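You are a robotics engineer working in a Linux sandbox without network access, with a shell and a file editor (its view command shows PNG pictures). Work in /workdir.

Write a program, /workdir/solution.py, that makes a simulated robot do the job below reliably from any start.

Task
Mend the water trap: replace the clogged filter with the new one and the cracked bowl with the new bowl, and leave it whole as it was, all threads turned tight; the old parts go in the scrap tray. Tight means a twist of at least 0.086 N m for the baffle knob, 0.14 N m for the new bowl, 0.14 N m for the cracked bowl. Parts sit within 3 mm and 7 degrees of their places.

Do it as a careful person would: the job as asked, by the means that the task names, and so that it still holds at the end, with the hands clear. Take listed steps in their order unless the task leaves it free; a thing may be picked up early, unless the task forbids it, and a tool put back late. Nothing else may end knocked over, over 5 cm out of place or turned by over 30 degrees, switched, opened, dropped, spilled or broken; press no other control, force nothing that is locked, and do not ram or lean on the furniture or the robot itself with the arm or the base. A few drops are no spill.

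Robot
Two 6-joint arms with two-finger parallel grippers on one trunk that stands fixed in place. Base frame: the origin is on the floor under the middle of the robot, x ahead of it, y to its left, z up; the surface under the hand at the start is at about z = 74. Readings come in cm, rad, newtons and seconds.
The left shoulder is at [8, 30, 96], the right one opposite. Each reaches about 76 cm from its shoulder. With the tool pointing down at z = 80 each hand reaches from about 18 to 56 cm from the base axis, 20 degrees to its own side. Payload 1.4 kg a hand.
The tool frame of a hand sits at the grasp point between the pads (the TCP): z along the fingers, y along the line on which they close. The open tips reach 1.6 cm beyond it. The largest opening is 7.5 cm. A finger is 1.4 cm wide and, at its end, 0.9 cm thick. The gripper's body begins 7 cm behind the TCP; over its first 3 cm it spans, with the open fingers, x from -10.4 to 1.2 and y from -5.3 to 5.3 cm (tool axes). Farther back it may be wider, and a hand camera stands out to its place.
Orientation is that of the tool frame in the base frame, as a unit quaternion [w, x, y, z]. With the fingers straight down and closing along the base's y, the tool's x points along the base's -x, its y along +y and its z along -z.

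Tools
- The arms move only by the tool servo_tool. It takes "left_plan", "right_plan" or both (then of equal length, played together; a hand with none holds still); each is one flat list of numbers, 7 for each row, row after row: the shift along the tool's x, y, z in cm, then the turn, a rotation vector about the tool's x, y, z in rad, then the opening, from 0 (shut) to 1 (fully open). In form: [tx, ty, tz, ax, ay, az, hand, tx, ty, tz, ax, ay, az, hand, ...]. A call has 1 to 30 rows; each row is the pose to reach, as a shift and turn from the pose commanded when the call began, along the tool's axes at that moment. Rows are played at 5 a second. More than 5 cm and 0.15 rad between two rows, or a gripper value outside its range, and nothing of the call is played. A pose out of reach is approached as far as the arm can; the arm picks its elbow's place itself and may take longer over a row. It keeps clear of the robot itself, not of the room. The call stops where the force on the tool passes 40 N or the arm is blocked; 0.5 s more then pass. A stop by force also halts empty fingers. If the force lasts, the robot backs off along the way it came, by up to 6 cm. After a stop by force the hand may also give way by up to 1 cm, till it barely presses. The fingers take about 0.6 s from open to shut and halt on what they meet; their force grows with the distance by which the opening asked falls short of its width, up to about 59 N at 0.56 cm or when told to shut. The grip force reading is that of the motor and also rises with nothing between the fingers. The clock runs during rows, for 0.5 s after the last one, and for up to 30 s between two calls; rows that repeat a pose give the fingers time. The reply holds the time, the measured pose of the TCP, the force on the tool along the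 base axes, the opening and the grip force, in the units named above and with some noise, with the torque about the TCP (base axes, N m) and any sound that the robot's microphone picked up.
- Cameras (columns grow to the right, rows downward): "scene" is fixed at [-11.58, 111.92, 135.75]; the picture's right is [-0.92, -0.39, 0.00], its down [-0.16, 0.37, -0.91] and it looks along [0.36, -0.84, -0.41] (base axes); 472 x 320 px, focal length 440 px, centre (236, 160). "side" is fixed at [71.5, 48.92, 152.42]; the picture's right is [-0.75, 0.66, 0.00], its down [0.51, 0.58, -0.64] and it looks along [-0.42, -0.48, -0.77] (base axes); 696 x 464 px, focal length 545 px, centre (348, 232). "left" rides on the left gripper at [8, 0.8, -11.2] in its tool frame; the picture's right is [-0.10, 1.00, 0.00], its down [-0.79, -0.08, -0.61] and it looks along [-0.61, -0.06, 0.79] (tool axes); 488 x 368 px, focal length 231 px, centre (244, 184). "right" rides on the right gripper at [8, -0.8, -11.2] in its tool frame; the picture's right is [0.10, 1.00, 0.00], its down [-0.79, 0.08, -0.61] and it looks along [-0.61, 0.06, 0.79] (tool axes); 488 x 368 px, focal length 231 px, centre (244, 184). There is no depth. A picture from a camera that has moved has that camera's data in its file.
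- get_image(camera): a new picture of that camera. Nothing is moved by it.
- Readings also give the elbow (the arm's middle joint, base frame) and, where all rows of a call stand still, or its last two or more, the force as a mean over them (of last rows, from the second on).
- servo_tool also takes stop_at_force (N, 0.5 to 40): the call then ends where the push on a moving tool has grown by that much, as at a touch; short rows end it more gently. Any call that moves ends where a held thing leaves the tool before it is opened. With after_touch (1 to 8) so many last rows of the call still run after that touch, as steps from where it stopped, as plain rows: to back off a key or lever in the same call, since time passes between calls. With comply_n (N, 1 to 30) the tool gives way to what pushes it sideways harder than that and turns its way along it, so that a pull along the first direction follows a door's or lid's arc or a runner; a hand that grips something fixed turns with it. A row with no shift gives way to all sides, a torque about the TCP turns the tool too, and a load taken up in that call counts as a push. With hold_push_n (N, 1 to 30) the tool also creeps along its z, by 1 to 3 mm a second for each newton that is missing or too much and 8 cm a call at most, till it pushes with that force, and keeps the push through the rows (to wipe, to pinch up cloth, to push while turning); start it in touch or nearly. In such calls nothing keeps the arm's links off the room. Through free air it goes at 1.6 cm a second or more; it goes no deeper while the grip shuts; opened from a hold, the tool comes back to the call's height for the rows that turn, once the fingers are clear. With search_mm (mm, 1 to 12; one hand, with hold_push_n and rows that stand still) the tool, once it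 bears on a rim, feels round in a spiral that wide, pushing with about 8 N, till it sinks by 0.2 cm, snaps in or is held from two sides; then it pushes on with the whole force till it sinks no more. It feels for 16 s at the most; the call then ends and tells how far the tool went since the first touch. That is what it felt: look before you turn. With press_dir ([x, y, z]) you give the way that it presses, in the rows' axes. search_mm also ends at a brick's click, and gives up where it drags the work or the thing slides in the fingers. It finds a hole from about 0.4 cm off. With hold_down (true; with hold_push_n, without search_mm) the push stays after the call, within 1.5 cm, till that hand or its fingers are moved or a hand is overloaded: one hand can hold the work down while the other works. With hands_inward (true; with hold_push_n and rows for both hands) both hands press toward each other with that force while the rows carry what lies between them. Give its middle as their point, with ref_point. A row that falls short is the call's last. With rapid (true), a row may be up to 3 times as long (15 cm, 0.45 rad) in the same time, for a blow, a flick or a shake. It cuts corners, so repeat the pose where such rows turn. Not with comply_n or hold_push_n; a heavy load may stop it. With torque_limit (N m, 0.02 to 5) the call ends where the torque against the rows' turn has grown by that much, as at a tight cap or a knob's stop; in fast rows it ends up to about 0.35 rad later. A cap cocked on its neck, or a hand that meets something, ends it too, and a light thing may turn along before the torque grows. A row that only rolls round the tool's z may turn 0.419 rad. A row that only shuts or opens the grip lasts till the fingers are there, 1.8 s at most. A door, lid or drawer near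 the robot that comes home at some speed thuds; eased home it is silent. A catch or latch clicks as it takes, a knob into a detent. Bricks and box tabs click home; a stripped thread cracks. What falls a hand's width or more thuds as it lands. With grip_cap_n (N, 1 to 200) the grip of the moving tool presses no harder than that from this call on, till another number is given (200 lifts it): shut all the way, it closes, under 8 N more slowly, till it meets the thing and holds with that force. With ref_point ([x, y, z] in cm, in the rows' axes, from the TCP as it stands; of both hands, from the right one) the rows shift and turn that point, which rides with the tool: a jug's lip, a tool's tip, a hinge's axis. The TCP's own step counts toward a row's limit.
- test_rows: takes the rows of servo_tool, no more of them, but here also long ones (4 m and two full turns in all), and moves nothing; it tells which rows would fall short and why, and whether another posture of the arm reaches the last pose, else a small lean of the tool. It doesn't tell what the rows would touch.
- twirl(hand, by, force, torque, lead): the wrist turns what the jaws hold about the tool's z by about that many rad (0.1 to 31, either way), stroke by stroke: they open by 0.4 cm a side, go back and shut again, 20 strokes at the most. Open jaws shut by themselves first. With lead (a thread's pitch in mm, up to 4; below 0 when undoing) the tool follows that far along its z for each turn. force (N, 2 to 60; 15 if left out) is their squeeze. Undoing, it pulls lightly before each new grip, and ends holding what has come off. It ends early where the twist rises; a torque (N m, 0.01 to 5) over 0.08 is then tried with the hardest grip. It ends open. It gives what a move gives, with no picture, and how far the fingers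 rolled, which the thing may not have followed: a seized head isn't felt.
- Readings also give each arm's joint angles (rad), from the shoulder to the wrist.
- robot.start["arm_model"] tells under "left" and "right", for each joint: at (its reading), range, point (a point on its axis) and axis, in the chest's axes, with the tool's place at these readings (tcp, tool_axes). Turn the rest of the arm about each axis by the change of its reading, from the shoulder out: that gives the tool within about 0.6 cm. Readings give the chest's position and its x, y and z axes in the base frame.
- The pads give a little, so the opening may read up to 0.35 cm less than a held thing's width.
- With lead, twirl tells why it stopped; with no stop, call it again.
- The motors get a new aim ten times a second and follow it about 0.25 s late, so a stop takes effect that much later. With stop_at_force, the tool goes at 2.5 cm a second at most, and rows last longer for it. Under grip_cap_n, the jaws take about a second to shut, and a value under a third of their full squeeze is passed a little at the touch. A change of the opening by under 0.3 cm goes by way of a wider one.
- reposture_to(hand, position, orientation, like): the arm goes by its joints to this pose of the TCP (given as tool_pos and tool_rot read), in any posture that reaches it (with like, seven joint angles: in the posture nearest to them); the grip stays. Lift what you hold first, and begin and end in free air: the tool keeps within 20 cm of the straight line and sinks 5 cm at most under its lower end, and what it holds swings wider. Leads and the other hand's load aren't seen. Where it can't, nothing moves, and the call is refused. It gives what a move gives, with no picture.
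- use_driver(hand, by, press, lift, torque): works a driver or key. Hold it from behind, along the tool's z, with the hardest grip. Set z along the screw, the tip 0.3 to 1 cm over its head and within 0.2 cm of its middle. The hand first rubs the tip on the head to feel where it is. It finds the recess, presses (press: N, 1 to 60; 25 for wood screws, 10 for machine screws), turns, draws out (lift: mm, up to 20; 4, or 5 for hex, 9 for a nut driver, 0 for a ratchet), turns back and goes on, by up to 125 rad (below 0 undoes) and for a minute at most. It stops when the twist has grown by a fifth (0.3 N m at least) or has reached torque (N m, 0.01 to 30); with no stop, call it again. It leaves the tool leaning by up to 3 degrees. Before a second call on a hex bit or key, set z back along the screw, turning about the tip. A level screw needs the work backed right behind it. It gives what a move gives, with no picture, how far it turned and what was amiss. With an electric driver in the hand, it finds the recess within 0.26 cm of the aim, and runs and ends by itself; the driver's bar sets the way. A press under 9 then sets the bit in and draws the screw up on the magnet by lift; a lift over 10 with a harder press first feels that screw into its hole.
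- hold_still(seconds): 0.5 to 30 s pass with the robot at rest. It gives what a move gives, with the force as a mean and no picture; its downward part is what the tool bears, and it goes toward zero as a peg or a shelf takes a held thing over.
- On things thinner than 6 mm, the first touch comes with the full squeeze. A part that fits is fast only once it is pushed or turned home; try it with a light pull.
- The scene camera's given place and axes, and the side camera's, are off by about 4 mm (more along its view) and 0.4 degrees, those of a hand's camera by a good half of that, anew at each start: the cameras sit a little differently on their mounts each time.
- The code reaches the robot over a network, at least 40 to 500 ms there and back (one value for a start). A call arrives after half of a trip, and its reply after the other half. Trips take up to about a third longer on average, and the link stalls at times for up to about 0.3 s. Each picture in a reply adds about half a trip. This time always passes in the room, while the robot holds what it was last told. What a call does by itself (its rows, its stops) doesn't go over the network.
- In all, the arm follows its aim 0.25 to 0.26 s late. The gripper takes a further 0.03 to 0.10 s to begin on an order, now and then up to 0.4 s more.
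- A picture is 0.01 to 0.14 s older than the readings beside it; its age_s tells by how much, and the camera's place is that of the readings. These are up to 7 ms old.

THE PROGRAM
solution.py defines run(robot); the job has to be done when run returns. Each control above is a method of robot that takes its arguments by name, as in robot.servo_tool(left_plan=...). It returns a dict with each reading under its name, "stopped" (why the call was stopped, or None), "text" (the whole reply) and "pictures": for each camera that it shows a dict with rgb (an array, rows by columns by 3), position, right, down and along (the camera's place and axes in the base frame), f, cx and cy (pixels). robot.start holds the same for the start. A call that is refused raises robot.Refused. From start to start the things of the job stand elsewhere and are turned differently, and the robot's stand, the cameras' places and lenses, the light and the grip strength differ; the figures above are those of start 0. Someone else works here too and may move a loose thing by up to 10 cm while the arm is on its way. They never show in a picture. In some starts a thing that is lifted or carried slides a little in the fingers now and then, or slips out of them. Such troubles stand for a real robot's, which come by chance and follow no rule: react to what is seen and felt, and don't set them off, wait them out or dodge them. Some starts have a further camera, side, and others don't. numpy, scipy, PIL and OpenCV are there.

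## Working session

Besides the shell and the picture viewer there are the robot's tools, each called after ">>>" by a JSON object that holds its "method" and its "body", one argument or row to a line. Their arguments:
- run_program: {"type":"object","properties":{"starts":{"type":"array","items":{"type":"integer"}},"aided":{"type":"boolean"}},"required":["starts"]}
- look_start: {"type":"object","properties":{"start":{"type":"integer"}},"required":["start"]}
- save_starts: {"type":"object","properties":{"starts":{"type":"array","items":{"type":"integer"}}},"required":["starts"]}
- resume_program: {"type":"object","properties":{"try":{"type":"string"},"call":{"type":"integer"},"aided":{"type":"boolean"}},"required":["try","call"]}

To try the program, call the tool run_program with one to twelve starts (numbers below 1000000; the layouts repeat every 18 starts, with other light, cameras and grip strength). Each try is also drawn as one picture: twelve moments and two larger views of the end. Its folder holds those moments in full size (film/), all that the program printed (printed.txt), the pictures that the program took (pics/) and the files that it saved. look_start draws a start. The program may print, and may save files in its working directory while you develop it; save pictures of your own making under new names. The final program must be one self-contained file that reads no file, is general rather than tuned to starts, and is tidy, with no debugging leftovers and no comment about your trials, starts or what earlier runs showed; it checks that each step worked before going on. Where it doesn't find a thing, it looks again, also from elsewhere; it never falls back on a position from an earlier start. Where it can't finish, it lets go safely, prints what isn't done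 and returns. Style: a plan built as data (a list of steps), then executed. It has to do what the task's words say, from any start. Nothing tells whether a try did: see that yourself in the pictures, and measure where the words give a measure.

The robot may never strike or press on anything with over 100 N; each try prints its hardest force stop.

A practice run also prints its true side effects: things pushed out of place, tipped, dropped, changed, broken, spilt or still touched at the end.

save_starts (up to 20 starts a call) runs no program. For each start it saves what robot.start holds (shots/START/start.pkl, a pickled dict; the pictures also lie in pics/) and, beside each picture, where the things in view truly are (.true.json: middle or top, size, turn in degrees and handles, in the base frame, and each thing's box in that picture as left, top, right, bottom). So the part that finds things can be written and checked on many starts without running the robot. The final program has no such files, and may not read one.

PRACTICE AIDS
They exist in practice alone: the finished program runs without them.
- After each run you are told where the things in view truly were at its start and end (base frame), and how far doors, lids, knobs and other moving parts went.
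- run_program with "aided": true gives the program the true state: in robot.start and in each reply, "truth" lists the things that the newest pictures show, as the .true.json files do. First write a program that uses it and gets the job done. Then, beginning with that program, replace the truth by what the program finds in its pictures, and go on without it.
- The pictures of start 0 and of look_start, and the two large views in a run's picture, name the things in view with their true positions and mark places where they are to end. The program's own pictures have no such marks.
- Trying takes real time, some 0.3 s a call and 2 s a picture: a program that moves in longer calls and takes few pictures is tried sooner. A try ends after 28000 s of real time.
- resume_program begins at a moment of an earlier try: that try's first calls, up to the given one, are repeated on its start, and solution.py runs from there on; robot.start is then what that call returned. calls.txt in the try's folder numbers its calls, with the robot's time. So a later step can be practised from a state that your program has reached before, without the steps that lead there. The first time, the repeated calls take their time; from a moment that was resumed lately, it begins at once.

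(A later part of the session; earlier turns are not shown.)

```bash
cd /workdir; cat src/05_dev.py src/10_base.py src/20_view.py
```

```text
import pickle, time, os, sys, json  # DEV
import numpy as np  # DEV
np.set_printoptions(precision=2, suppress=True, linewidth=170)  # DEV
def LOG(*a): print(*a, flush=True)  # DEV
def DUMP(name, thing):  # DEV
    with open(name, 'ab') as f: pickle.dump(thing, f)  # DEV
class Tap:  # DEV
    def __init__(s, robot): s.robot, s.start, s.Refused, s.n, s.truth, s.t = robot, robot.start, robot.Refused, 0, robot.start.get('truth'), 0  # DEV
    def __getattr__(s, name):  # DEV
        if name.startswith('__'): raise AttributeError(name)  # DEV
        def f(**k):  # DEV
            r = getattr(s.robot, name)(**k); s.n += 1; s.t = r.get('t', s.t)  # DEV
            if r.get('truth') and name == 'get_image': s.truth = r['truth']  # DEV
            x = [l for l in r['text'].split('\n') if not l.startswith(('left_', 'right_', 'chest', 't:', 'taken', 'stops so far', 'stopped')) and 'joints allow' not in l]  # DEV
            if x or r.get('stopped'): LOG('   [%d %s t=%.0f]' % (s.n, name, s.t), r.get('stopped'), x)  # DEV
            if name != 'get_image': DUMP('calls.pkl', (s.n, name, k, {a: b for a, b in r.items() if a not in ('pictures', 'truth', 'text')}))  # DEV
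            return r  # DEV
        return f  # DEV
def KEEP(arm, view, tag=''):  # DEV
    DUMP('views.pkl', dict(n=arm.robot.n, tag=tag, hand=arm.name, jpg=cv2.imencode('.png', view.rgb.astype(np.uint8))[1], f=view.f, centre=view.centre, pose=(view.pose.p, view.pose.R), tool=(view.tool.p, view.tool.R), mount=(arm.mount.p, arm.mount.R), width=arm.width, fixed=view.fixed, truth=arm.robot.truth, q=arm.q))  # DEV
"""Mends the water trap: new filter and new bowl on, old ones into the scrap tray.

Lengths are in cm. The world frame lies at the middle of the repair board's top face, square with its
grid. The grid gives the true pose of each hand camera, which corrects the arms' readings as they go.
"""
import itertools
from dataclasses import dataclass

import cv2
import numpy as np
from scipy import ndimage as ndi
from scipy.optimize import least_squares
from scipy.spatial.transform import Rotation

EX, EY, EZ = np.eye(3)
DOWN = np.diag([-1.0, 1.0, -1.0])


class Trouble(Exception):
    """A step did not work."""


# ---------------------------------------------------------------- geometry

def skew(a):
    return np.array([[0.0, -a[2], a[1]], [a[2], 0.0, -a[0]], [-a[1], a[0], 0.0]])


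def turn(w):
    """Rotation matrix of a rotation vector."""
    return cv2.Rodrigues(np.asarray(w, float))[0]


def turn_of(R):
    """Rotation vector of a rotation matrix."""
    return Rotation.from_matrix(R).as_rotvec()


def squared_up(M):
    u, _, vt = np.linalg.svd(np.asarray(M, float))
    return u @ vt


def unit(v):
    v = np.asarray(v, float)
    return v / np.maximum(np.linalg.norm(v, axis=-1, keepdims=True), 1e-12)


def norm(v):
    return float(np.linalg.norm(v))


def heading(angle):
    return np.array([np.cos(angle), np.sin(angle), 0.0])


def wrap(angle):
    return (angle + np.pi) % (2 * np.pi) - np.pi


def at_height(p, z):
    return np.array([p[0], p[1], z], float)


def angle_between(a, b):
    return float(np.arccos(np.clip(unit(a) @ unit(b), -1.0, 1.0)))


def swing(a, b):
    """The shortest rotation that takes direction a to direction b."""
    return turn(unit(np.cross(a, b)) * angle_between(a, b))


@dataclass
class Pose:
    p: np.ndarray
    R: np.ndarray

    def __matmul__(self, other):
        return Pose(self.p + self.R @ other.p, self.R @ other.R)

    def inverse(self):
        return Pose(-self.R.T @ self.p, self.R.T)

    def place(self, points):
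        return self.p + np.asarray(points, float) @ self.R.T

    def local(self, points):
        return (np.asarray(points, float) - self.p) @ self.R

    def moved(self, shift):
        return Pose(self.p + shift, self.R)

    def nudged(self, d):
        """Shifted by d[:3] and turned about its own origin by d[3:], in the outer frame's axes."""
        return Pose(self.p + d[:3], turn(d[3:]) @ self.R)

    def gap_to(self, other):
        return np.r_[other.p - self.p, turn_of(other.R @ self.R.T)]


def hand_pose(p, yaw, lean=(0.0, 0.0, 0.0)):
    """Fingers down at p with the camera looking towards yaw, then leaned by a rotation vector."""
    return Pose(np.asarray(p, float), turn(lean) @ turn(EZ * yaw) @ DOWN)


# ---------------------------------------------------------------- pictures

# Outline of the open fingers in the left hand's tool frame, each line from the tip back, with the
# side on which the background lies. The right hand is the mirror image.
FINGER_LINES = [
    (1, [[0.44, -3.75, 1.34], [-0.15, -3.75, 1.42], [-0.81, -3.75, 1.01], [-1.66, -3.75, -0.04],
         [-2.62, -3.75, -1.47], [-3.50, -3.75, -2.80]]),
    (-1, [[0.5, -4.136, 1.44], [0.5, -4.319, 0.45], [0.5, -4.477, -0.54], [0.5, -4.748, -1.52],
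          [0.5, -5.258, -2.68], [0.5, -5.837, -4.09]]),
    (-1, [[0.25, 3.75, 1.50], [-0.35, 3.75, 1.59], [-1.03, 3.75, 1.04], [-1.87, 3.75, 0.02],
          [-2.72, 3.75, -1.49], [-3.52, 3.75, -2.85]]),
    (1, [[0.5, 4.080, 1.26], [0.5, 4.271, 0.23], [0.5, 4.434, -0.80], [0.5, 4.740, -1.71],
         [0.5, 5.245, -2.87], [0.5, 5.764, -4.12]]),
]
FINGER_HULL = np.array([[0.55, 0.0, 1.55], [-0.7, 0.0, 1.6], [0.55, 0.45, 1.5], [0.55, 1.05, -1.7],
                        [0.55, 2.7, -5.6], [0.55, 2.9, -7.2], [-5.5, 0.0, -6.0], [0.55, 0.0, -7.2]])
BODY_HULL = np.array([[x, y, z] for x in (-10.4, 1.3) for y in (-5.3, 5.3) for z in (-6.6, -9.5)])
CAMERA_MOUNT = Pose(np.array([7.959, 0.777, -11.273]), turn([-0.4960, -0.5470, 1.6010]))
FULL_OPENING = 7.5


class View:
    """One picture, with the camera's pose in the world and what the own gripper hides."""

    def __init__(self, picture):
        self.rgb = np.asarray(picture["rgb"])[..., :3].astype(np.float32)
        self.grey = self.rgb.mean(2)
        self.f = picture["f"]
        self.centre = np.array([picture["cx"], picture["cy"]], float)
        axes = np.array([picture["right"], picture["down"], picture["along"]], float).T
        self.told = Pose(np.array(picture["position"], float), squared_up(axes))
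        self.pose = self.told
        self.hidden = np.zeros(self.grey.shape, np.uint8)
        self.tool = None

    def pixels(self, points, pose=None):
        y = (pose or self.pose).local(points)
        return self.centre + self.f * y[..., :2] / np.maximum(y[..., 2:], 0.5)

    def rays(self, uv):
        uv = np.asarray(uv, float)
        return np.concatenate([(uv - self.centre) / self.f, np.ones(uv.shape[:-1] + (1,))], -1)

    def on_level(self, uv, z, pose=None):
        pose = pose or self.pose
        d = self.rays(uv) @ pose.R.T
        return pose.p + d * ((z - pose.p[2]) / np.minimum(d[..., 2:], -1e-3))

    def sample(self, image, uv):
        at = [uv[..., 1] - 0.5, uv[..., 0] - 0.5]
        if image.ndim == 2:
            return ndi.map_coordinates(image, at, order=1, mode="nearest")
        return np.stack([ndi.map_coordinates(image[..., k], at, order=1, mode="nearest")
                         for k in range(image.shape[2])], -1)

    def shows(self, uv):
        rows, cols = self.grey.shape
        u, v = np.floor(uv[..., 0]).astype(int), np.floor(uv[..., 1]).astype(int)
        inside = (u >= 2) & (u < cols - 2) & (v >= 2) & (v < rows - 2)
        return inside & (self.hidden[np.clip(v, 0, rows - 1), np.clip(u, 0, cols - 1)] == 0)

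    def hide(self, points, pose=None):
        uv = np.clip(self.pixels(points, pose), -3000, 3000)
        cv2.fillConvexPoly(self.hidden, cv2.convexHull(np.round(uv - 0.5).astype(np.int32)), 1)

    def hide_gripper(self, mount, opening):
        for side in (1, -1):
            self.hide((FINGER_HULL + EY * opening / 2) * [1, side, 1], mount)
        self.hide(BODY_HULL, mount)
        self.hidden = cv2.dilate(self.hidden, np.ones((3, 3), np.uint8))

    def edges(self, image, uv, normals, reach, rising):
        """Offset along each normal to the strongest edge, and its strength.

        rising is +1 where the image grows along the normal, -1 where it falls and 0 for either.
        """
        steps = np.arange(-reach - 1, reach + 1.01, 0.25)
        profile = self.sample(image, uv[:, None] + steps[None, :, None] * normals[:, None])
        slope = 4 * ndi.gaussian_filter1d(profile, 3, axis=1, order=1)[:, 4:-4]
        if slope.ndim == 3:
            slope = np.linalg.norm(slope, axis=2)
        else:
            sign = np.broadcast_to(rising, len(uv))[:, None]
            slope = np.where(sign == 0, np.abs(slope), slope * sign)
        k = np.clip(slope.argmax(1), 1, slope.shape[1] - 2)
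        i = np.arange(len(k))
        a, b, c = slope[i, k - 1], slope[i, k], slope[i, k + 1]
        return -reach + 0.25 * (k + np.clip((a - c) / 2 / np.minimum(a - 2 * b + c, -1e-6), -1, 1)), b


def nominal_mount(side):
    flip = np.diag([1.0, side, 1.0])
    return Pose(flip @ CAMERA_MOUNT.p, flip @ CAMERA_MOUNT.R @ np.diag([side, 1.0, 1.0]))


def fit_mount(view, side):
    """The camera's true pose on the hand, from the outline of the open fingers, and the share that fits."""
    points, tangents, outward = [], [], []
    for sign, line in FINGER_LINES:
        line = np.array(line) * [1, side, 1]
        for a, b in zip(line, line[1:]):
            for t in (0.125, 0.375, 0.625, 0.875):
                points.append(a + t * (b - a))
                tangents.append(b - a)
                outward.append(sign * side)
    points, tangents, outward = np.array(points), np.array(tangents), np.array(outward)[:, None]
    mount, x = nominal_mount(side), np.zeros(6)
    for reach, scale in ((12, 2.0), (6, 1.0), (2, 0.3), (2, 0.3)):
        uv = view.pixels(points, mount.nudged(x))
        along = unit(view.pixels(points + 0.01 * tangents, mount.nudged(x)) - uv)
        normals = along[:, ::-1] * [1, -1] * outward
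        image = np.log(view.grey + 10) if reach > 2 else view.grey
        found = uv + normals * view.edges(image, uv, normals, reach, 1)[0][:, None]

        def misfit(d):
            off = ((view.pixels(points, mount.nudged(d)) - found) * normals).sum(1)
            return np.r_[off, d[:3] / 0.6, d[3:] / 0.012]

        fit = least_squares(misfit, x, loss="cauchy", f_scale=scale, x_scale=[1] * 3 + [0.05] * 3)
        x = fit.x
    return mount.nudged(x), float(np.mean(np.abs(fit.fun[:-6]) < 0.4))


# ---------------------------------------------------------------- the board's grid

BOARD_HALF = np.array([15.0, 20.0])
TABLE_Z = -1.0
GRID_PITCH = np.array([1.979, 1.985])
GRID_PHASE = np.array([0.99, 0.0])
GRID_LINES = (np.r_[GRID_PITCH[0] * (np.arange(14) - 6.5), 14.08],
              np.r_[-19.03, GRID_PITCH[1] * np.arange(-9, 10), 19.03])


class Grid:
    """The thin bright lines in a view, and the camera pose that lays them on the board's grid."""

    def __init__(self, view):
        self.view = view
        g = np.log(view.grey + 12)
        gx, gy, gxx, gyy, gxy = (ndi.gaussian_filter(g, 1.0, order=o)
                                 for o in ((0, 1), (1, 0), (0, 2), (2, 0), (1, 1)))
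        split = np.hypot((gxx - gyy) / 2, gxy) + 1e-6
        ridge = split - (gxx + gyy) / 2
        weight = np.clip(ridge, 0, 0.05) ** 2
        a = ndi.gaussian_filter((gyy - gxx) / 2 / split * weight, 2.0)
        b = ndi.gaussian_filter(-gxy / split * weight, 2.0)
        straight = np.hypot(a, b) > 0.7 * ndi.gaussian_filter(weight, 2.0)
        angle = 0.5 * np.arctan2(b, a)
        nx, ny = np.cos(angle), np.sin(angle)
        t = -(gx * nx + gy * ny) / np.minimum(gxx * nx * nx + 2 * gxy * nx * ny + gyy * ny * ny, -1e-6)
        keep = (ridge > 0.010) & straight & (np.abs(t * nx) <= 0.5) & (np.abs(t * ny) <= 0.5)
        rows, cols = np.nonzero(keep)
        normals = np.stack([nx[keep], ny[keep]], -1).astype(float)
        uv = np.stack([cols, rows], -1) + 0.5 + t[keep][:, None] * normals
        smooth = ndi.gaussian_filter(g, 0.7)
        even = np.abs(view.sample(smooth, uv + 2.8 * normals) - view.sample(smooth, uv - 2.8 * normals)) < 0.15
        colour = view.sample(view.rgb, uv)
        keep = even & view.shows(uv) & (colour[:, 0] - colour[:, 1] < 0.25 * (colour.mean(1) + 10))
        self.uv, self.normals = uv[keep], normals[keep]
        self.rays = view.rays(self.uv)

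    def families(self, pose):
        """For each point the axis across its line, and how far the line's direction is off."""
        off = [np.abs((unit(v[:2] - self.rays[:, :2] * v[2]) * self.normals).sum(1)) for v in pose.R[:2]]
        return (off[0] < off[1]).astype(int), np.minimum(*off)

    def lock(self, pose, pivot, span, step, rises):
        """Turns the camera about pivot till the lines repeat at the grid's pitch, and shifts it into phase."""
        family, off = self.families(pose)
        far = np.linalg.norm(self.view.on_level(self.uv, 0.0, pose) - pose.p, axis=1)
        chosen = np.nonzero((off < 0.3) & (far < 1.6 * pose.p[2]))[0]
        chosen = chosen[::max(1, len(chosen) // 400)]
        family = family[chosen]
        if min((family == 0).sum(), (family == 1).sum()) < 25:
            return pose, 0.0
        steps = np.radians(np.arange(-span, span + 0.01, step))
        turns = Rotation.from_rotvec(list(itertools.product(steps, repeat=3))).as_matrix()
        eyes = pivot + turns @ (pose.p - pivot)
        d = np.einsum("kij,nj->kni", turns, self.rays[chosen] @ pose.R.T)
        slope = np.where(family == 0, d[..., 0] / GRID_PITCH[0], d[..., 1] / GRID_PITCH[1]) / -d[..., 2]
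        best = (-1.0,)
        for rise in rises:
            angle = (2 * np.pi * slope * (eyes[:, 2:] + rise)).astype(np.float32)
            wave = np.cos(angle) + 1j * np.sin(angle)
            sums = np.stack([wave[:, family == axis].sum(1) for axis in (0, 1)], 1)
            k = np.abs(sums).sum(1).argmax()
            if np.abs(sums[k]).sum() > best[0]:
                best = (np.abs(sums[k]).sum(), eyes[k] + EZ * rise, turns[k], np.angle(sums[k]) / (2 * np.pi))
        power, eye, turned, phase = best
        shift = ((GRID_PHASE - eye[:2]) / GRID_PITCH - phase + 0.5) % 1 - 0.5
        return Pose(eye + np.r_[shift * GRID_PITCH, 0.0], turned @ pose.R), power / len(chosen)

    def refine(self, pose, endless=False):
        """Least-squares pose, its covariance, and the number of points that fit in the weaker family."""
        for scale in (1.0, 0.5, 0.3):
            ground = self.view.on_level(self.uv, 0.0, pose)
            family, off = self.families(pose)
            keep = off < 0.25
            foot = ground.copy()
            for axis, lines in enumerate(GRID_LINES):
                if endless:
                    lines = GRID_PHASE[axis] + GRID_PITCH[axis] * np.arange(-40, 41)
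                nearest = lines[np.abs(ground[:, axis, None] - lines).argmin(1)]
                foot[:, axis] = np.where(family == axis, nearest, ground[:, axis])
                keep &= (ground[:, axis] > lines[0] - 0.4) & (ground[:, axis] < lines[-1] + 0.4)
            if keep.sum() < 60:
                return pose, None, 0
            foot, rays, family = foot[keep], self.rays[keep], family[keep]
            along = np.where(family[:, None] == 0, EY, EX)

            def misfit(d):
                camera = pose.nudged(d)
                plane = np.cross(foot - camera.p, along) @ camera.R
                return (plane * rays).sum(1) / np.hypot(plane[:, 0], plane[:, 1]) * self.view.f

            fit = least_squares(misfit, np.zeros(6), loss="cauchy", f_scale=scale,
                                x_scale=[1] * 3 + [0.03] * 3, max_nfev=12)
            pose = pose.nudged(fit.x)
        good = np.abs(fit.fun) < 0.5
        covariance = np.linalg.inv(fit.jac.T @ fit.jac + 1e-6 * np.eye(6)) * 0.8 ** 2
        return pose, covariance, int(min((good & (family == 0)).sum(), (good & (family == 1)).sum()))


def rim_contrast(view, pose, shifts):
    """For each shift of the camera, how well the board's rim parts its dark mat from the bright table."""
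    inner, outer = [], []
    for axis, sign in itertools.product((0, 1), (1, -1)):
        for s in np.arange(-BOARD_HALF[1 - axis] + 2, BOARD_HALF[1 - axis] - 1.9, 1.0):
            for ring, off, z in ((inner, -1.45, 0.0), (outer, 0.9, -0.6)):
                point = [s, s, z]
                point[axis] = sign * (BOARD_HALF[axis] + off)
                ring.append(point)
    level = np.log(ndi.gaussian_filter(view.grey, 1.0) + 10)
    a, b = (view.pixels(np.array(ring)[None] - shifts[:, None], pose) for ring in (inner, outer))
    contrast = np.clip(view.sample(level, b) - view.sample(level, a), -0.1, 0.6)
    return (contrast * (view.shows(a) & view.shows(b))).sum(1)
```

```bash
cd /workdir; cat src/30_arm.py
```

```text
# ---------------------------------------------------------------- the arms

JOINTS = [0, 1, 3, 4, 5, 6]
STRAIGHT_ELBOW = 0.24
TRUNK_FRONT, TRUNK_TOP = 16.6, 95.0


class Chain:
    """Kinematics of one arm as its motors read it, in the base frame."""

    def __init__(self, start, name):
        model = start["arm_model"][name]
        chest = Pose(np.array(start["chest position"], float), np.array(start["chest axes"], float).T)
        self.zero = np.array(model["at"])[JOINTS]
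        self.low, self.high = np.array(model["range"])[JOINTS].T
        self.low[2] = STRAIGHT_ELBOW
        self.points = chest.place(np.array(model["point"])[JOINTS])
        self.axes = unit(np.array(model["axis"])[JOINTS] @ chest.R.T)
        self.tool = chest @ Pose(np.array(model["tcp"], float), squared_up(np.array(model["tool_axes"]).T))

    def forward(self, q):
        """The tool's pose and the Jacobian."""
        R, t = np.eye(3), np.zeros(3)
        axes, points = np.empty((6, 3)), np.empty((6, 3))
        for j, angle in enumerate(q - self.zero):
            axes[j], points[j] = R @ self.axes[j], R @ self.points[j] + t
            R = R @ turn(self.axes[j] * angle)
            t = points[j] - R @ self.points[j]
        tool = Pose(R @ self.tool.p + t, R @ self.tool.R)
        return tool, np.vstack([np.cross(axes, tool.p - points).T, axes.T])

    def inverse(self, goal, seed):
        """Joint angles for a pose, or None where it is out of reach."""
        q = seed.copy()
        for _ in range(30):
            tool, J = self.forward(q)
            gap = tool.gap_to(goal)
            if norm(gap * [1, 1, 1, 20, 20, 20]) < 2e-3:
                return q
            step = np.linalg.solve(J.T @ J + 1e-6 * np.eye(6), J.T @ gap)
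            q = q + step * min(1.0, 0.5 / np.abs(step).max())
            q[2] = max(q[2], STRAIGHT_ELBOW + 0.03)
        return None

    def room(self, q):
        """How far the nearest joint is from its end, or the hand from the trunk (rad; 1 cm counts 0.04)."""
        if q is None:
            return -np.inf
        tool = self.forward(q)[0]
        body, camera = tool.place(BODY_HULL), tool.place(CAMERA_MOUNT.p * [1, 0, 1])
        trunk = np.maximum(body[:, 0] - TRUNK_FRONT, body[:, 2] - TRUNK_TOP).min()
        shoulder = max(norm((camera - self.points[0])[:2]) - 9.0, camera[2] - TRUNK_TOP - 10.0)
        ends = np.minimum(q - self.low, self.high - q) * [1, 1, 0.4, 1, 1, 1]
        return float(min(ends.min(), 0.04 * min(trunk, shoulder)))


class Calibration:
    """Kalman filter that learns where the tool truly is for given motor readings.

    State: joint offsets, sag under gravity, play in the gears, the shoulder's pose, a turn of the
    tool frame, and an error that holds only near the present posture.
    """
    OFFSET, SAG, PLAY, SHOULDER, TOOL, LOCAL = (slice(0, 6), slice(6, 12), slice(12, 18), slice(18, 24),
                                                slice(24, 27), slice(27, 33))
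    LOCAL_SPREAD = np.array([0.09] * 3 + [0.0025] * 3)

    def __init__(self, chain, board):
        self.chain, self.board = chain, np.array(board, float)
        self.x = np.zeros(33)
        self.x[self.PLAY] = [-0.0028, -0.0008, 0.0, -0.001, -0.0015, -0.0015]
        self.P = np.diag(np.r_[0.02, 0.02, 0.02, 0.05, 0.05, 0.05, 0.0, 0.015, 0.02, 0.02, 0.0, 0.0, [0.0012] * 6,
                               4.0, 4.0, 0.5, 0.012, 0.015, 0.03, [0.004] * 3, self.LOCAL_SPREAD] ** 2)

    def bend(self, q, way):
        """What the joints truly have beyond their readings, and the load that each bears."""
        tool, J = self.chain.forward(q)
        load = (J[2] + np.cross(J[3:].T, tool.R @ [-4.4, 0.0, -14.0])[:, 2]) / 40
        return self.x[self.OFFSET] + self.x[self.SAG] * load + self.x[self.PLAY] * way, load

    def shoulder(self):
        centre = self.chain.points[0]
        d = self.x[self.SHOULDER]
        R = turn(d[3:])
        return Pose(centre + d[:3] - R @ centre - self.board, R)

    def predict(self, q, way):
        """The tool's true pose in the world, and its derivative by the state."""
        bend, load = self.bend(q, way)
        tool, J = self.chain.forward(q + bend)
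        frame = self.shoulder()
        J = np.vstack([frame.R @ J[:3], frame.R @ J[3:]])
        base = np.eye(6)
        base[:3, 3:] = -skew(frame.R @ (tool.p - self.chain.points[0]))
        tool = frame @ tool @ Pose(np.zeros(3), turn(self.x[self.TOOL]))
        H = np.hstack([J, J * load, J * way, base, np.vstack([np.zeros((3, 3)), tool.R]), np.eye(6)])
        return tool.nudged(self.x[self.LOCAL]), H

    def solve(self, goal, seed, way):
        """Motor readings at which the tool truly has this pose, or None."""
        plain = goal.nudged(-self.x[self.LOCAL]) @ Pose(np.zeros(3), turn(-self.x[self.TOOL]))
        true = self.chain.inverse(self.shoulder().inverse() @ plain, seed + self.x[self.OFFSET])
        return None if true is None else true - self.bend(true - self.x[self.OFFSET], way)[0]

    def travel(self, change):
        """Lets the local error fade as the posture changes."""
        keep = np.ones(33)
        keep[self.LOCAL] = np.exp(-norm(change) / 0.6 - 0.01)
        self.x *= keep
        self.P = self.P * np.outer(keep, keep)
        self.P[self.LOCAL, self.LOCAL] += np.diag(self.LOCAL_SPREAD ** 2 * (1 - keep[self.LOCAL] ** 2))

    def spread(self, q, way):
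        H = self.predict(q, way)[1]
        return H @ self.P @ H.T

    def learn(self, q, way, seen, covariance):
        prior = self.x.copy()
        for _ in range(3):
            tool, H = self.predict(q, way)
            gain = self.P @ H.T @ np.linalg.inv(H @ self.P @ H.T + covariance)
            self.x = prior + gain @ (tool.gap_to(seen) + H @ (self.x - prior))
        self.P = self.P - gain @ H @ self.P
        self.P = (self.P + self.P.T) / 2


class Arm:
    """One arm, moved to true poses in the world with the friction of its joints allowed for."""

    def __init__(self, robot, name, board):
        self.robot, self.name = robot, name
        self.side = 1 if name == "left" else -1
        self.chain = Chain(robot.start, name)
        self.calibration = Calibration(self.chain, board)
        self.mount = nominal_mount(self.side)
        self.q = self.chain.zero.copy()
        self.way = np.zeros(6)
        self.read(robot.start)
        self.aim = self.q.copy()
        self.grip = 1.0
        self.stiff = np.zeros(6)
        self.unsure = np.zeros(6)
        self.anchored = False
        self.view = None

    def read(self, reply):
        self.reply = reply
        q = np.array(reply[self.name + "_joint angles"], float)[JOINTS]
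        tool, J = self.chain.forward(q)
        gap = np.array(reply[self.name + "_tool_pos"]) - tool.p
        q += J[:3].T @ np.linalg.solve(J[:3] @ J[:3].T + 100 * np.eye(3), gap)
        self.calibration.travel(q - self.q)
        self.q = q
        self.width = reply[self.name + "_width"]

    @property
    def pose(self):
        return self.calibration.predict(self.q, self.way)[0]

    @property
    def shoulder(self):
        return self.calibration.shoulder().place(self.chain.points[0])

    def bearing(self, point):
        """The direction from the shoulder to a point."""
        d = np.asarray(point)[:2] - self.shoulder[:2]
        return float(np.arctan2(d[1], d[0]))

    def joints_for(self, goal, seed=None):
        if seed is None:
            bearing = self.bearing(goal.p)
            roll = wrap(np.arctan2(-goal.R[1, 0], -goal.R[0, 0]) - bearing)
            seed = np.array([-self.side * bearing, 0.5, 1.5, 1.0, np.pi / 2, self.side * roll])
        return self.calibration.solve(goal, seed, np.zeros(6))

    def room(self, goal):
        return self.chain.room(self.joints_for(goal))

    def line(self, goals, speed, start=None):
        """Joint angles row by row along straight lines through the goals, easing in and out."""
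        q = self.q if start is None else start
        way = self.way
        poses = [self.calibration.predict(q, way)[0]] + list(goals)
        gaps = [a.gap_to(b) for a, b in zip(poses, poses[1:])]
        ends = np.r_[0.0, np.cumsum([max(norm(g[:3]), 20 * norm(g[3:]), 1e-4) for g in gaps])]
        for count in itertools.count(2):
            k = np.arange(count)
            steps = np.minimum(np.minimum(0.6 * (k + 0.7), 0.45 * (k[::-1] + 0.4)), 0.2 * speed)
            if steps.sum() >= ends[-1]:
                break
        path = []
        for s in np.cumsum(steps) / steps.sum() * ends[-1]:
            k = min(np.searchsorted(ends, s) - 1, len(gaps) - 1)
            goal = poses[k].nudged(gaps[k] * (s - ends[k]) / (ends[k + 1] - ends[k]))
            near = self.calibration.solve(goal, q, way)
            if self.chain.room(near) > 0:
                way = self.ways(near - q, way)
                near = self.calibration.solve(goal, near, way)
            if self.chain.room(near) < 0:
                raise Trouble(f"the {self.name} arm does not reach {np.round(goal.p, 1)}")
            q = near
            path.append(q)
        return path

    def friction(self, q):
        """The middle and half the width of the band of aims within which each joint sticks."""
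        load = abs(self.calibration.bend(q, 0.0)[1][1]) - 0.95
        return (q + 1e-3 * np.array([0.0, -3.3, -3.5 - 8 * load, 0.7 + 7 * load, 0.0, 0.0]),
                1e-3 * np.array([6.0 - 6 * load, 24.6 + 22.5 * load, 16.0, 12.5, 15.5, 14.5]))

    @staticmethod
    def ways(change, before):
        return np.clip(before + change / 0.002, -1, 1)

    def leads(self, path):
        """The aims that take the joints along a path: each is led by what its friction takes up."""
        q, (middle, slack) = self.q, self.friction(self.q)
        lead, aims = np.clip((self.aim - middle) / slack, -1, 1), []
        for row in path:
            lead, q = self.ways(row - q, lead), row
            middle, slack = self.friction(q)
            aims.append(middle + slack * lead)
        return aims

    def play(self, aims, opening=None, rest=1, **options):
        """Sends the motors' aims as rows. False where the call was stopped."""
        grip = self.grip if opening is None else float(np.clip(opening / FULL_OPENING, 0, 1))
        rows, last = [], self.aim
        for aim in aims:
            aim = np.clip(aim, self.chain.low + 0.03, self.chain.high - 0.015)
            gap = self.chain.forward(last)[0].gap_to(self.chain.forward(aim)[0])
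            parts = int(max(norm(gap[:3]) / 4.5, norm(gap[3:]) / 0.142)) + 1
            rows += [last + (aim - last) * (k + 1) / parts for k in range(parts)]
            last = aim
        rows += [last] * rest
        for first in range(0, len(rows), 30):
            origin, plan, start = self.chain.forward(self.aim)[0].inverse(), [], self.q
            for aim in rows[first:first + 30]:
                step = origin @ self.chain.forward(aim)[0]
                plan += [*step.p, *turn_of(step.R), grip]
            self.read(self.robot.servo_tool(**{self.name + "_plan": [float(v) for v in plan]}, **options))
            middle, slack = self.friction(self.q)
            pull = np.clip(1.5 * (aim - middle) / slack, -1, 1)
            self.way = np.where(np.abs(pull) == 1, pull, self.ways(self.q - start, self.way))
            self.aim, self.grip = aim, grip
            if self.reply["stopped"]:
                self.aim = self.q.copy()
                return False
            if "out of reach" in self.reply["text"]:
                self.aim, self.unsure = np.clip(aim, middle - slack, middle + slack), np.ones(6)
                return False
        return True

    def go(self, *goals, speed=12.0, **options):
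        """Moves to the goals one after the other, in straight lines."""
        path = []
        for goal in goals:
            path += self.line([goal], speed, path[-1] if path else None)
        start, aims = self.q, self.leads(path)
        if not self.play(aims, **options):
            return False
        middle, slack = self.friction(path[-1])
        gain = self.unsure * (np.abs(aims[-1] - middle) > 0.99 * slack) * (np.abs(self.q - start) > 0.02)
        self.aim = self.aim + gain * np.clip(self.q - path[-1], -0.02, 0.02)
        self.unsure = self.unsure / (1 + gain)
        return True

    def glide(self, goals, speed=13.0, **options):
        """Moves through the goals without halting."""
        return self.play(self.leads(self.line(goals, speed)), **options)

    def relax(self, **options):
        """Takes the pull off all joints, so that friction holds them firmly."""
        return self.play([self.friction(self.q)[0]], **options)

    def trim(self, shift, point):
        """Shifts a point of the tool sideways by the wrist alone, which moves more finely than the arm."""
        tool, H = self.calibration.predict(self.q, self.way)
        J = H[:3, 3:5] + np.cross(H[3:, 3:5].T, tool.R @ point).T
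        change = np.zeros(6)
        change[3:5] = np.linalg.solve(J[:2], shift[:2])
        middle, slack = self.friction(self.q + change)
        pull = middle + np.sign(change) * (np.abs(change) > 0.0012) * (slack + self.stiff)
        before = self.q
        self.play([pull, pull, pull, middle], rest=0)
        short = (before + change - self.q) * np.sign(change)
        self.stiff = np.clip(self.stiff + 0.6 * np.clip(short, -0.004, 0.004) * (np.abs(change) > 0.0012), -0.006, 0.008)

    def dip_way(self, point):
        """Where a point of the tool goes for each cm that the shoulder alone lowers it."""
        tool, H = self.calibration.predict(self.q, self.way)
        way = H[:3, 1] + np.cross(H[3:, 1], tool.R @ point)
        return way / -way[2], -1 / way[2]

    def dip(self, depth, point):
        """Lowers the tool by the shoulder alone: along a known line, however the joint sticks and slips."""
        change = self.dip_way(point)[1] * depth
        middle, slack = self.friction(self.q)
        joint = np.eye(6)[1]
        count = int(abs(depth) / 0.15) + 2
        return self.play([middle + joint * (np.sign(change) * slack[1] + change * (k + 1) / count) for k in range(count)])

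    def jaws(self, opening, rest=3, **options):
        return self.play([], opening, rest, **options)

    def look(self):
        """A picture from the hand's camera, placed in the world by the board's grid where that shows."""
        view = View(self.robot.get_image(camera=self.name)["pictures"][self.name])
        view.hide_gripper(self.mount, self.width)
        q = self.chain.inverse(view.told @ nominal_mount(self.side).inverse(), self.q)
        if q is not None and np.abs(q - self.q).max() < 0.02:
            self.q = q
        view.fixed = self.fix(view)
        view.tool = self.pose
        view.pose = view.tool @ self.mount
        self.view = view
        KEEP(self, view)  # DEV
        return view

    def fix(self, view):
        grid, tool = Grid(view), self.pose
        spread = self.calibration.spread(self.q, self.way)
        doubt = np.degrees(np.sqrt(np.diag(spread)[3:]).max())
        searches = [(9.0, 1.5, (-1.2, -0.6, 0.0, 0.6, 1.2))] if doubt > 1.5 else [
            (0.75, 0.75, (-0.3, 0.0, 0.3)), (3.0, 1.0, (-0.5, 0.0, 0.5))]
        for search in searches:
            camera, power = grid.lock(tool @ self.mount, tool.p, *search)
            if power < 0.45:
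                continue
            camera, covariance, count = grid.refine(camera, endless=not self.anchored)
            if count < (150 if doubt > 1.5 else 60):
                continue
            seen = camera @ self.mount.inverse()
            carry = np.eye(6)
            carry[:3, 3:] = -skew(seen.p - camera.p)
            covariance = carry @ covariance @ carry.T + np.diag([0.01] * 3 + [0.0005] * 3) ** 2
            gap = tool.gap_to(seen)
            surprise = gap @ np.linalg.solve(spread + covariance, gap)
            LOG('fix', self.name, 'pw %.2f n %d surprise %.0f' % (power, count, surprise), np.round(gap[:3], 2), np.round(np.degrees(gap[3:]), 2))  # DEV
            if surprise < 120:
                self.calibration.learn(self.q, self.way, seen, covariance)
                return True
        LOG('no fix', self.name, 'pw %.2f' % power)  # DEV
        return False
```

```bash
cd /workdir; cat exp/common.py exp/e7.py exp/e8.py; cat lib.py tr.py mont.py
```

```text
import copyreg
def save(tag, robot, **state):
    arms = state['arms']
    keep = {h: (a.robot, a.view) for h, a in arms.items()}
    blob = {h: dict(x=a.calibration.x, P=a.calibration.P, board=a.calibration.board, mount=(a.mount.p, a.mount.R), way=a.way, aim=a.aim, grip=a.grip, q=a.q, width=a.width) for h, a in arms.items()}
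    pickle.dump((blob, dict({k: v for k, v in state.items() if k != 'arms'}, n=robot.n), robot.first), open('state_%s.pkl' % tag, 'wb'))
    LOG('SAVED', tag, 'at call', robot.n)

def load(path, robot):
    blob, state, first = pickle.load(open(path, 'rb'))
    robot.first = first; robot.start = first; robot.n = state.get('n', 0)
    arms = {}
    for h, b in blob.items():
        a = Arm(robot, h, b['board']); a.calibration.x = b['x']; a.calibration.P = b['P']; a.mount = Pose(*b['mount'])
        a.way, a.aim, a.grip, a.q, a.width, a.anchored = b['way'], b['aim'], b['grip'], b['q'], b['width'], True
        arms[h] = a
    return arms, state

def things(robot, B):
    return {t['name']: dict(t, centre=np.array(t['centre']) - B) for t in robot.truth if 'centre' in t}

def show(robot, B, *names):
    for n, t in things(robot, B).items():
        if any(k in n for k in names): LOG('   TRUE', n, t['centre'], t['size'], 'yaw', t['yaw'], 'tilt', t['tilt'], np.array(t['foot_top_z']) - 75)

def setup(robot, h):
    robot.first = {k: v for k, v in robot.start.items()}; pickle.dump({k: v for k, v in robot.start.items() if k != 'pictures'}, open('first.pkl', 'wb'))
    B = np.array([t for t in robot.start['truth'] if t['name'] == 'repair board'][0]['centre'])
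    arms = {n: Arm(robot, n, B) for n in ('left', 'right')}
    for n, a in arms.items():
        a.mount, share = fit_mount(View(robot.start['pictures'][n]), a.side)
    o = arms['right' if h == 'left' else 'left']
    o.go(hand_pose(np.array([22, 42 * o.side, 98]) - B, 0))
    a = arms[h]
    for p, yaw in (((-3, 6 * a.side, 16), -0.3 * a.side), ((-2, 2 * a.side, 14), -1.2 * a.side), ((-4, 2 * a.side, 13), 0.3 * a.side)):
        a.go(hand_pose(p, yaw)); v = a.look()
        sh = np.array([np.r_[k * GRID_PITCH, 0] for k in itertools.product(range(-3, 4), repeat=2)])
        sc = rim_contrast(v, v.pose, sh); LOG('anchor', sh[sc.argmax()], np.sort(sc)[-3:])
    a.anchored = True
    return arms, B

def rep(a, goal, tag=''):
    g = goal.gap_to(a.pose); r = a.reply
    LOG('  ', tag, 'at', a.pose.p, 'err', g[:3], np.degrees(g[3:]), 'w', a.width, 'F', r[a.name + '_ft_force'], r[a.name + '_ft_torque'], 'g', r[a.name + '_grasp_force'])

def roll_range(a, p, margin=0.08):
    b = a.bearing(p)
    ok = [y for y in np.arange(-2.4, 2.41, 0.05) if a.room(hand_pose(p, b + y)) > margin]
    return b + min(ok), b + max(ok)

def arc(a, p, y0, y1, pitch=0.0, speed=13.0, **k):
    n = int(abs(y1 - y0) / 0.1) + 1
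    goals = [hand_pose(p + EZ * pitch * (y - y0) / (2 * np.pi), y) for y in np.linspace(y0, y1, n + 1)[1:]]
    ok = a.glide(goals, speed=speed, **k)
    return goals[-1]

def best_yaw(a, ps, near):
    b = a.bearing(ps[0])
    ys = b + np.arange(-2.0, 2.01, 0.1)
    sc = [min(min(a.room(hand_pose(p, y)) for p in ps), 0.2) - 0.03 * abs(y - near) for y in ys]
    return ys[int(np.argmax(sc))]

def reach(a, g, tag=''):
    a.go(g, speed=7); a.relax(rest=0); a.look(); rep(a, g, tag)

def aim_at(a, point, target, within=0.05):
    for k in range(6):
        p = a.pose.place(point); miss = target - (p + a.dip_way(point)[0] * (p[2] - target[2]))
        LOG('     miss', miss[:2], 'above %.2f' % (p[2] - target[2]))
        if norm(miss) < within: return True
        a.trim(miss, point)

def reach(a, g, tag=''):
    a.go(g, speed=7); e = g.gap_to(a.pose)[:3]; a.relax(rest=0); a.look(); rep(a, g, tag)

def undo(robot, B, a, C, pitch, n, width, name):
    lo, hi = roll_range(a, C); yaw = a.bearing(C); C = C.copy()
    for k in range(n):
        g = arc(a, C, yaw, lo, opening=width); e = g.gap_to(a.pose)[:3]
        a.jaws(0, grip_cap_n=20)
        g = arc(a, C, lo, hi, pitch); LOG('  back', e, 'turn', g.gap_to(a.pose)[:3], 'lag', 1000 * (a.aim - a.q)[5], a.reply['left_ft_torque'][2])
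        a.look(); show(robot, B, name)
        a.jaws(width); yaw = hi; C[2] += pitch * (hi - lo) / 2 / np.pi
    arc(a, C, yaw, a.bearing(C))
    return C

def run(robot):
    robot = Tap(robot); h = 'left'
    arms, B = setup(robot, h); a = arms[h]
    C = np.array([-5.0, 1.5, 0]); mid = a.bearing(C); H = lambda p, z, y=mid: hand_pose(at_height(p, z), y)
    a.go(H(C, 13)); reach(a, H(C, 6.5), 'bowl')
    undo(robot, B, a, at_height(C, 6.5), 0.2, 4, 6.2, 'crack')
    a.relax(); a.jaws(0, grip_cap_n=20); a.go(H(C, 14), speed=5); a.look()
    T = np.array([-1.0, -13.0, 0]); y2 = best_yaw(a, [T + EZ * 12, T + EZ * 4], mid)
    a.go(H(T, 12, y2)); a.look(); reach(a, H(T, 3.6, y2), 'tray'); a.jaws(5.5); a.go(H(T, 13, y2)); a.look(); show(robot, B, 'crack')
    a.go(H(C, 12)); reach(a, H(C, 8.2), 'knob')
    undo(robot, B, a, at_height(C, 8.2), 0.1, 10, 4.5, 'knob')
    reach(a, H(C, 8.7), 'knob'); a.jaws(0, grip_cap_n=15); a.look(); a.go(H(C, 11), speed=5); a.look(); show(robot, B, 'knob', 'head')
    P = np.array([3.0, 6.0, 0])
    a.go(H(P, 11)); reach(a, H(P, 1.5), 'park'); a.jaws(4.5); a.go(H(P, 11), H(C, 11)); reach(a, H(C, 6.4), 'filter')
    a.jaws(0, grip_cap_n=10); a.go(H(C, 11), speed=4); a.look()
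    T = np.array([-8.5, -13, 0]); y2 = best_yaw(a, [T + EZ * 11, T + EZ * 3], mid)
    a.go(H(T, 11, y2)); reach(a, H(T, 2.7, y2), 'tray'); a.jaws(3.5); a.go(H(T, 11, y2)); a.look(); show(robot, B, 'clog')
    a.go(H(C, 12), opening=7.5); a.look()
    F = np.array([21.6, 27.6, 75.2]) - B; y3 = best_yaw(a, [at_height(F, 12), at_height(F, 1)], a.bearing(F))
    a.go(H(F, 12, y3)); a.look(); reach(a, H(F, 5, y3)); reach(a, H(F, 1.3, y3), 'new filter'); a.jaws(0, grip_cap_n=12); a.look(); rep(a, a.pose); show(robot, B, 'new f')
    a.go(H(F, 12, y3), H(C, 12)); a.look(); show(robot, B, 'new f', 'head')
    save('g', robot, arms=arms, B=B, yaw=mid)

def held(robot, B, a, name, h):
    P = []
    for k in range(3):
        a.look(); t = things(robot, B)[name]; P.append(a.pose.local(t['centre'] - EZ * h / 2))
    LOG('held', np.mean(P, 0), t['tilt']); return np.mean(P, 0)

def put(robot, B, a, name, h, tip, yaw, depth):
    pt = held(robot, B, a, name, h)
    R = hand_pose(tip, yaw).R
    way = a.dip_way(pt)[0]
    g = Pose(tip - way * 0.6 - R @ pt, R); a.go(g.moved(EZ * 1.5)); reach(a, g, 'hover')
    aim_at(a, pt, tip); a.look(); aim_at(a, pt, tip)
    above = a.pose.place(pt)[2] - tip[2]
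    a.dip(above + depth, pt); a.look(); LOG('dipped', a.pose.place(pt) - tip); rep(a, g); show(robot, B, name, 'head')
    return pt

def run(robot):
    robot = Tap(robot); h = 'left'
    arms, st = load('/workdir/runs/015_start14/state_g.pkl', robot); a = arms[h]; B = st['B']; mid = st['yaw']
    a.unsure = np.ones(6)
    C = np.array([-5.0, 1.5, 0]); H = lambda p, z, y=mid: hand_pose(at_height(p, z), y)
    a.go(H(a.pose.p + [5, -3, 0], 12, 0.0), opening=7.5); rep(a, a.pose)
    a.go(H(a.pose.p + [3, 5, 0], 15, 0.8)); a.go(H(a.pose.p + [0, -2, 0], 12, 0.4)); LOG(a.unsure)
    F = np.array([21.6, 27.6, 75.2]) - B; y3 = best_yaw(a, [at_height(F, 12), at_height(F, 6), at_height(F, 1)], a.bearing(F)); LOG('y3', y3, a.room(H(F, 6, y3)))
    a.go(H(F, 12, y3)); a.look(); reach(a, H(F, 5, y3)); reach(a, H(F, 1.3, y3), 'new filter'); a.jaws(0, grip_cap_n=12); a.look(); rep(a, a.pose); show(robot, B, 'new f')
    a.go(H(F, 12, y3), H(C, 12)); a.look(); show(robot, B, 'new f', 'head')
    save('h', robot, arms=arms, B=B, yaw=mid)
    tip = at_height(C, 7.5)
    pt = put(robot, B, a, 'new filter', 2.4, tip, mid, 0.7)
    g = Pose(at_height(C, 4.0) - a.pose.R @ pt, a.pose.R); a.go(g, speed=3); rep(a, g, 'down'); a.look(); show(robot, B, 'new f', 'head')
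    a.relax(); a.jaws(4.5); a.look(); show(robot, B, 'new f', 'head')
    P = things(robot, B)['baffle knob']['centre']
    a.go(H(C, 11), H(P, 11)); a.look(); P = things(robot, B)['baffle knob']['centre']; reach(a, H(P, 1.75), 'knob'); a.jaws(0, grip_cap_n=12); a.look()
    a.go(H(P, 11), H(C, 11))
    save('i', robot, arms=arms, B=B, yaw=mid)
    pt = put(robot, B, a, 'baffle knob', 1.4, tip, mid, 0.6)
    a.jaws(4.5); a.look(); show(robot, B, 'knob', 'head')
    save('j', robot, arms=arms, B=B, yaw=mid)
import sys,glob,pickle,numpy as np
exec(open('/workdir/src/05_dev.py').read())
for f in sorted(glob.glob('/workdir/src/[1-8]*.py')): exec(compile(open(f).read(),f,'exec'))
def loadall(p):
    out=[]
    with open(p,'rb') as f:
        while True:
            try: out.append(pickle.load(f))
            except EOFError: return out
def view_of(d):
    v=View(dict(rgb=cv2.imdecode(d['jpg'],1),f=d['f'],cx=d['centre'][0],cy=d['centre'][1],position=d['pose'][0],right=d['pose'][1][:,0],down=d['pose'][1][:,1],along=d['pose'][1][:,2]))
    v.tool=Pose(*d['tool']); v.hide_gripper(Pose(*d['mount']),d['width']); v.fixed=d['fixed']; v.d=d
    return v
import json,os,pickle
def truth(s):
    seen={}
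    for c in ['scene','side','left','right']:
        f=f'shots/{s}/pics/000_{c}.true.json'
        if not os.path.exists(f): continue
        for t in json.load(open(f))['things']:
            if 'centre' in t: seen[t['name']]=t
    return seen
def start(s): return pickle.load(open(f'shots/{s}/start.pkl','rb'))
import sys, cv2, numpy as np
def mont(files, cols, out, scale=1.0, labels=None):
    ims=[cv2.imread(f) if isinstance(f,str) else f for f in files]
    ims=[cv2.resize(i,None,fx=scale,fy=scale,interpolation=cv2.INTER_CUBIC if scale>1 else cv2.INTER_AREA) if scale!=1 else i for i in ims]
    h=max(i.shape[0] for i in ims); w=max(i.shape[1] for i in ims)
    rows=(len(ims)+cols-1)//cols
    M=np.zeros((rows*h,cols*w,3),np.uint8)
    for k,i in enumerate(ims):
        r,c=divmod(k,cols); M[r*h:r*h+i.shape[0],c*w:c*w+i.shape[1]]=i
        lab=labels[k] if labels else (files[k][-28:] if isinstance(files[k],str) else str(k))
        cv2.putText(M,lab,(c*w+3,r*h+12),0,0.4,(0,255,255),1)
    cv2.imwrite(out,M)
if __name__=='__main__':
    mont(sys.argv[4:],int(sys.argv[2]),sys.argv[1],float(sys.argv[3]))
```

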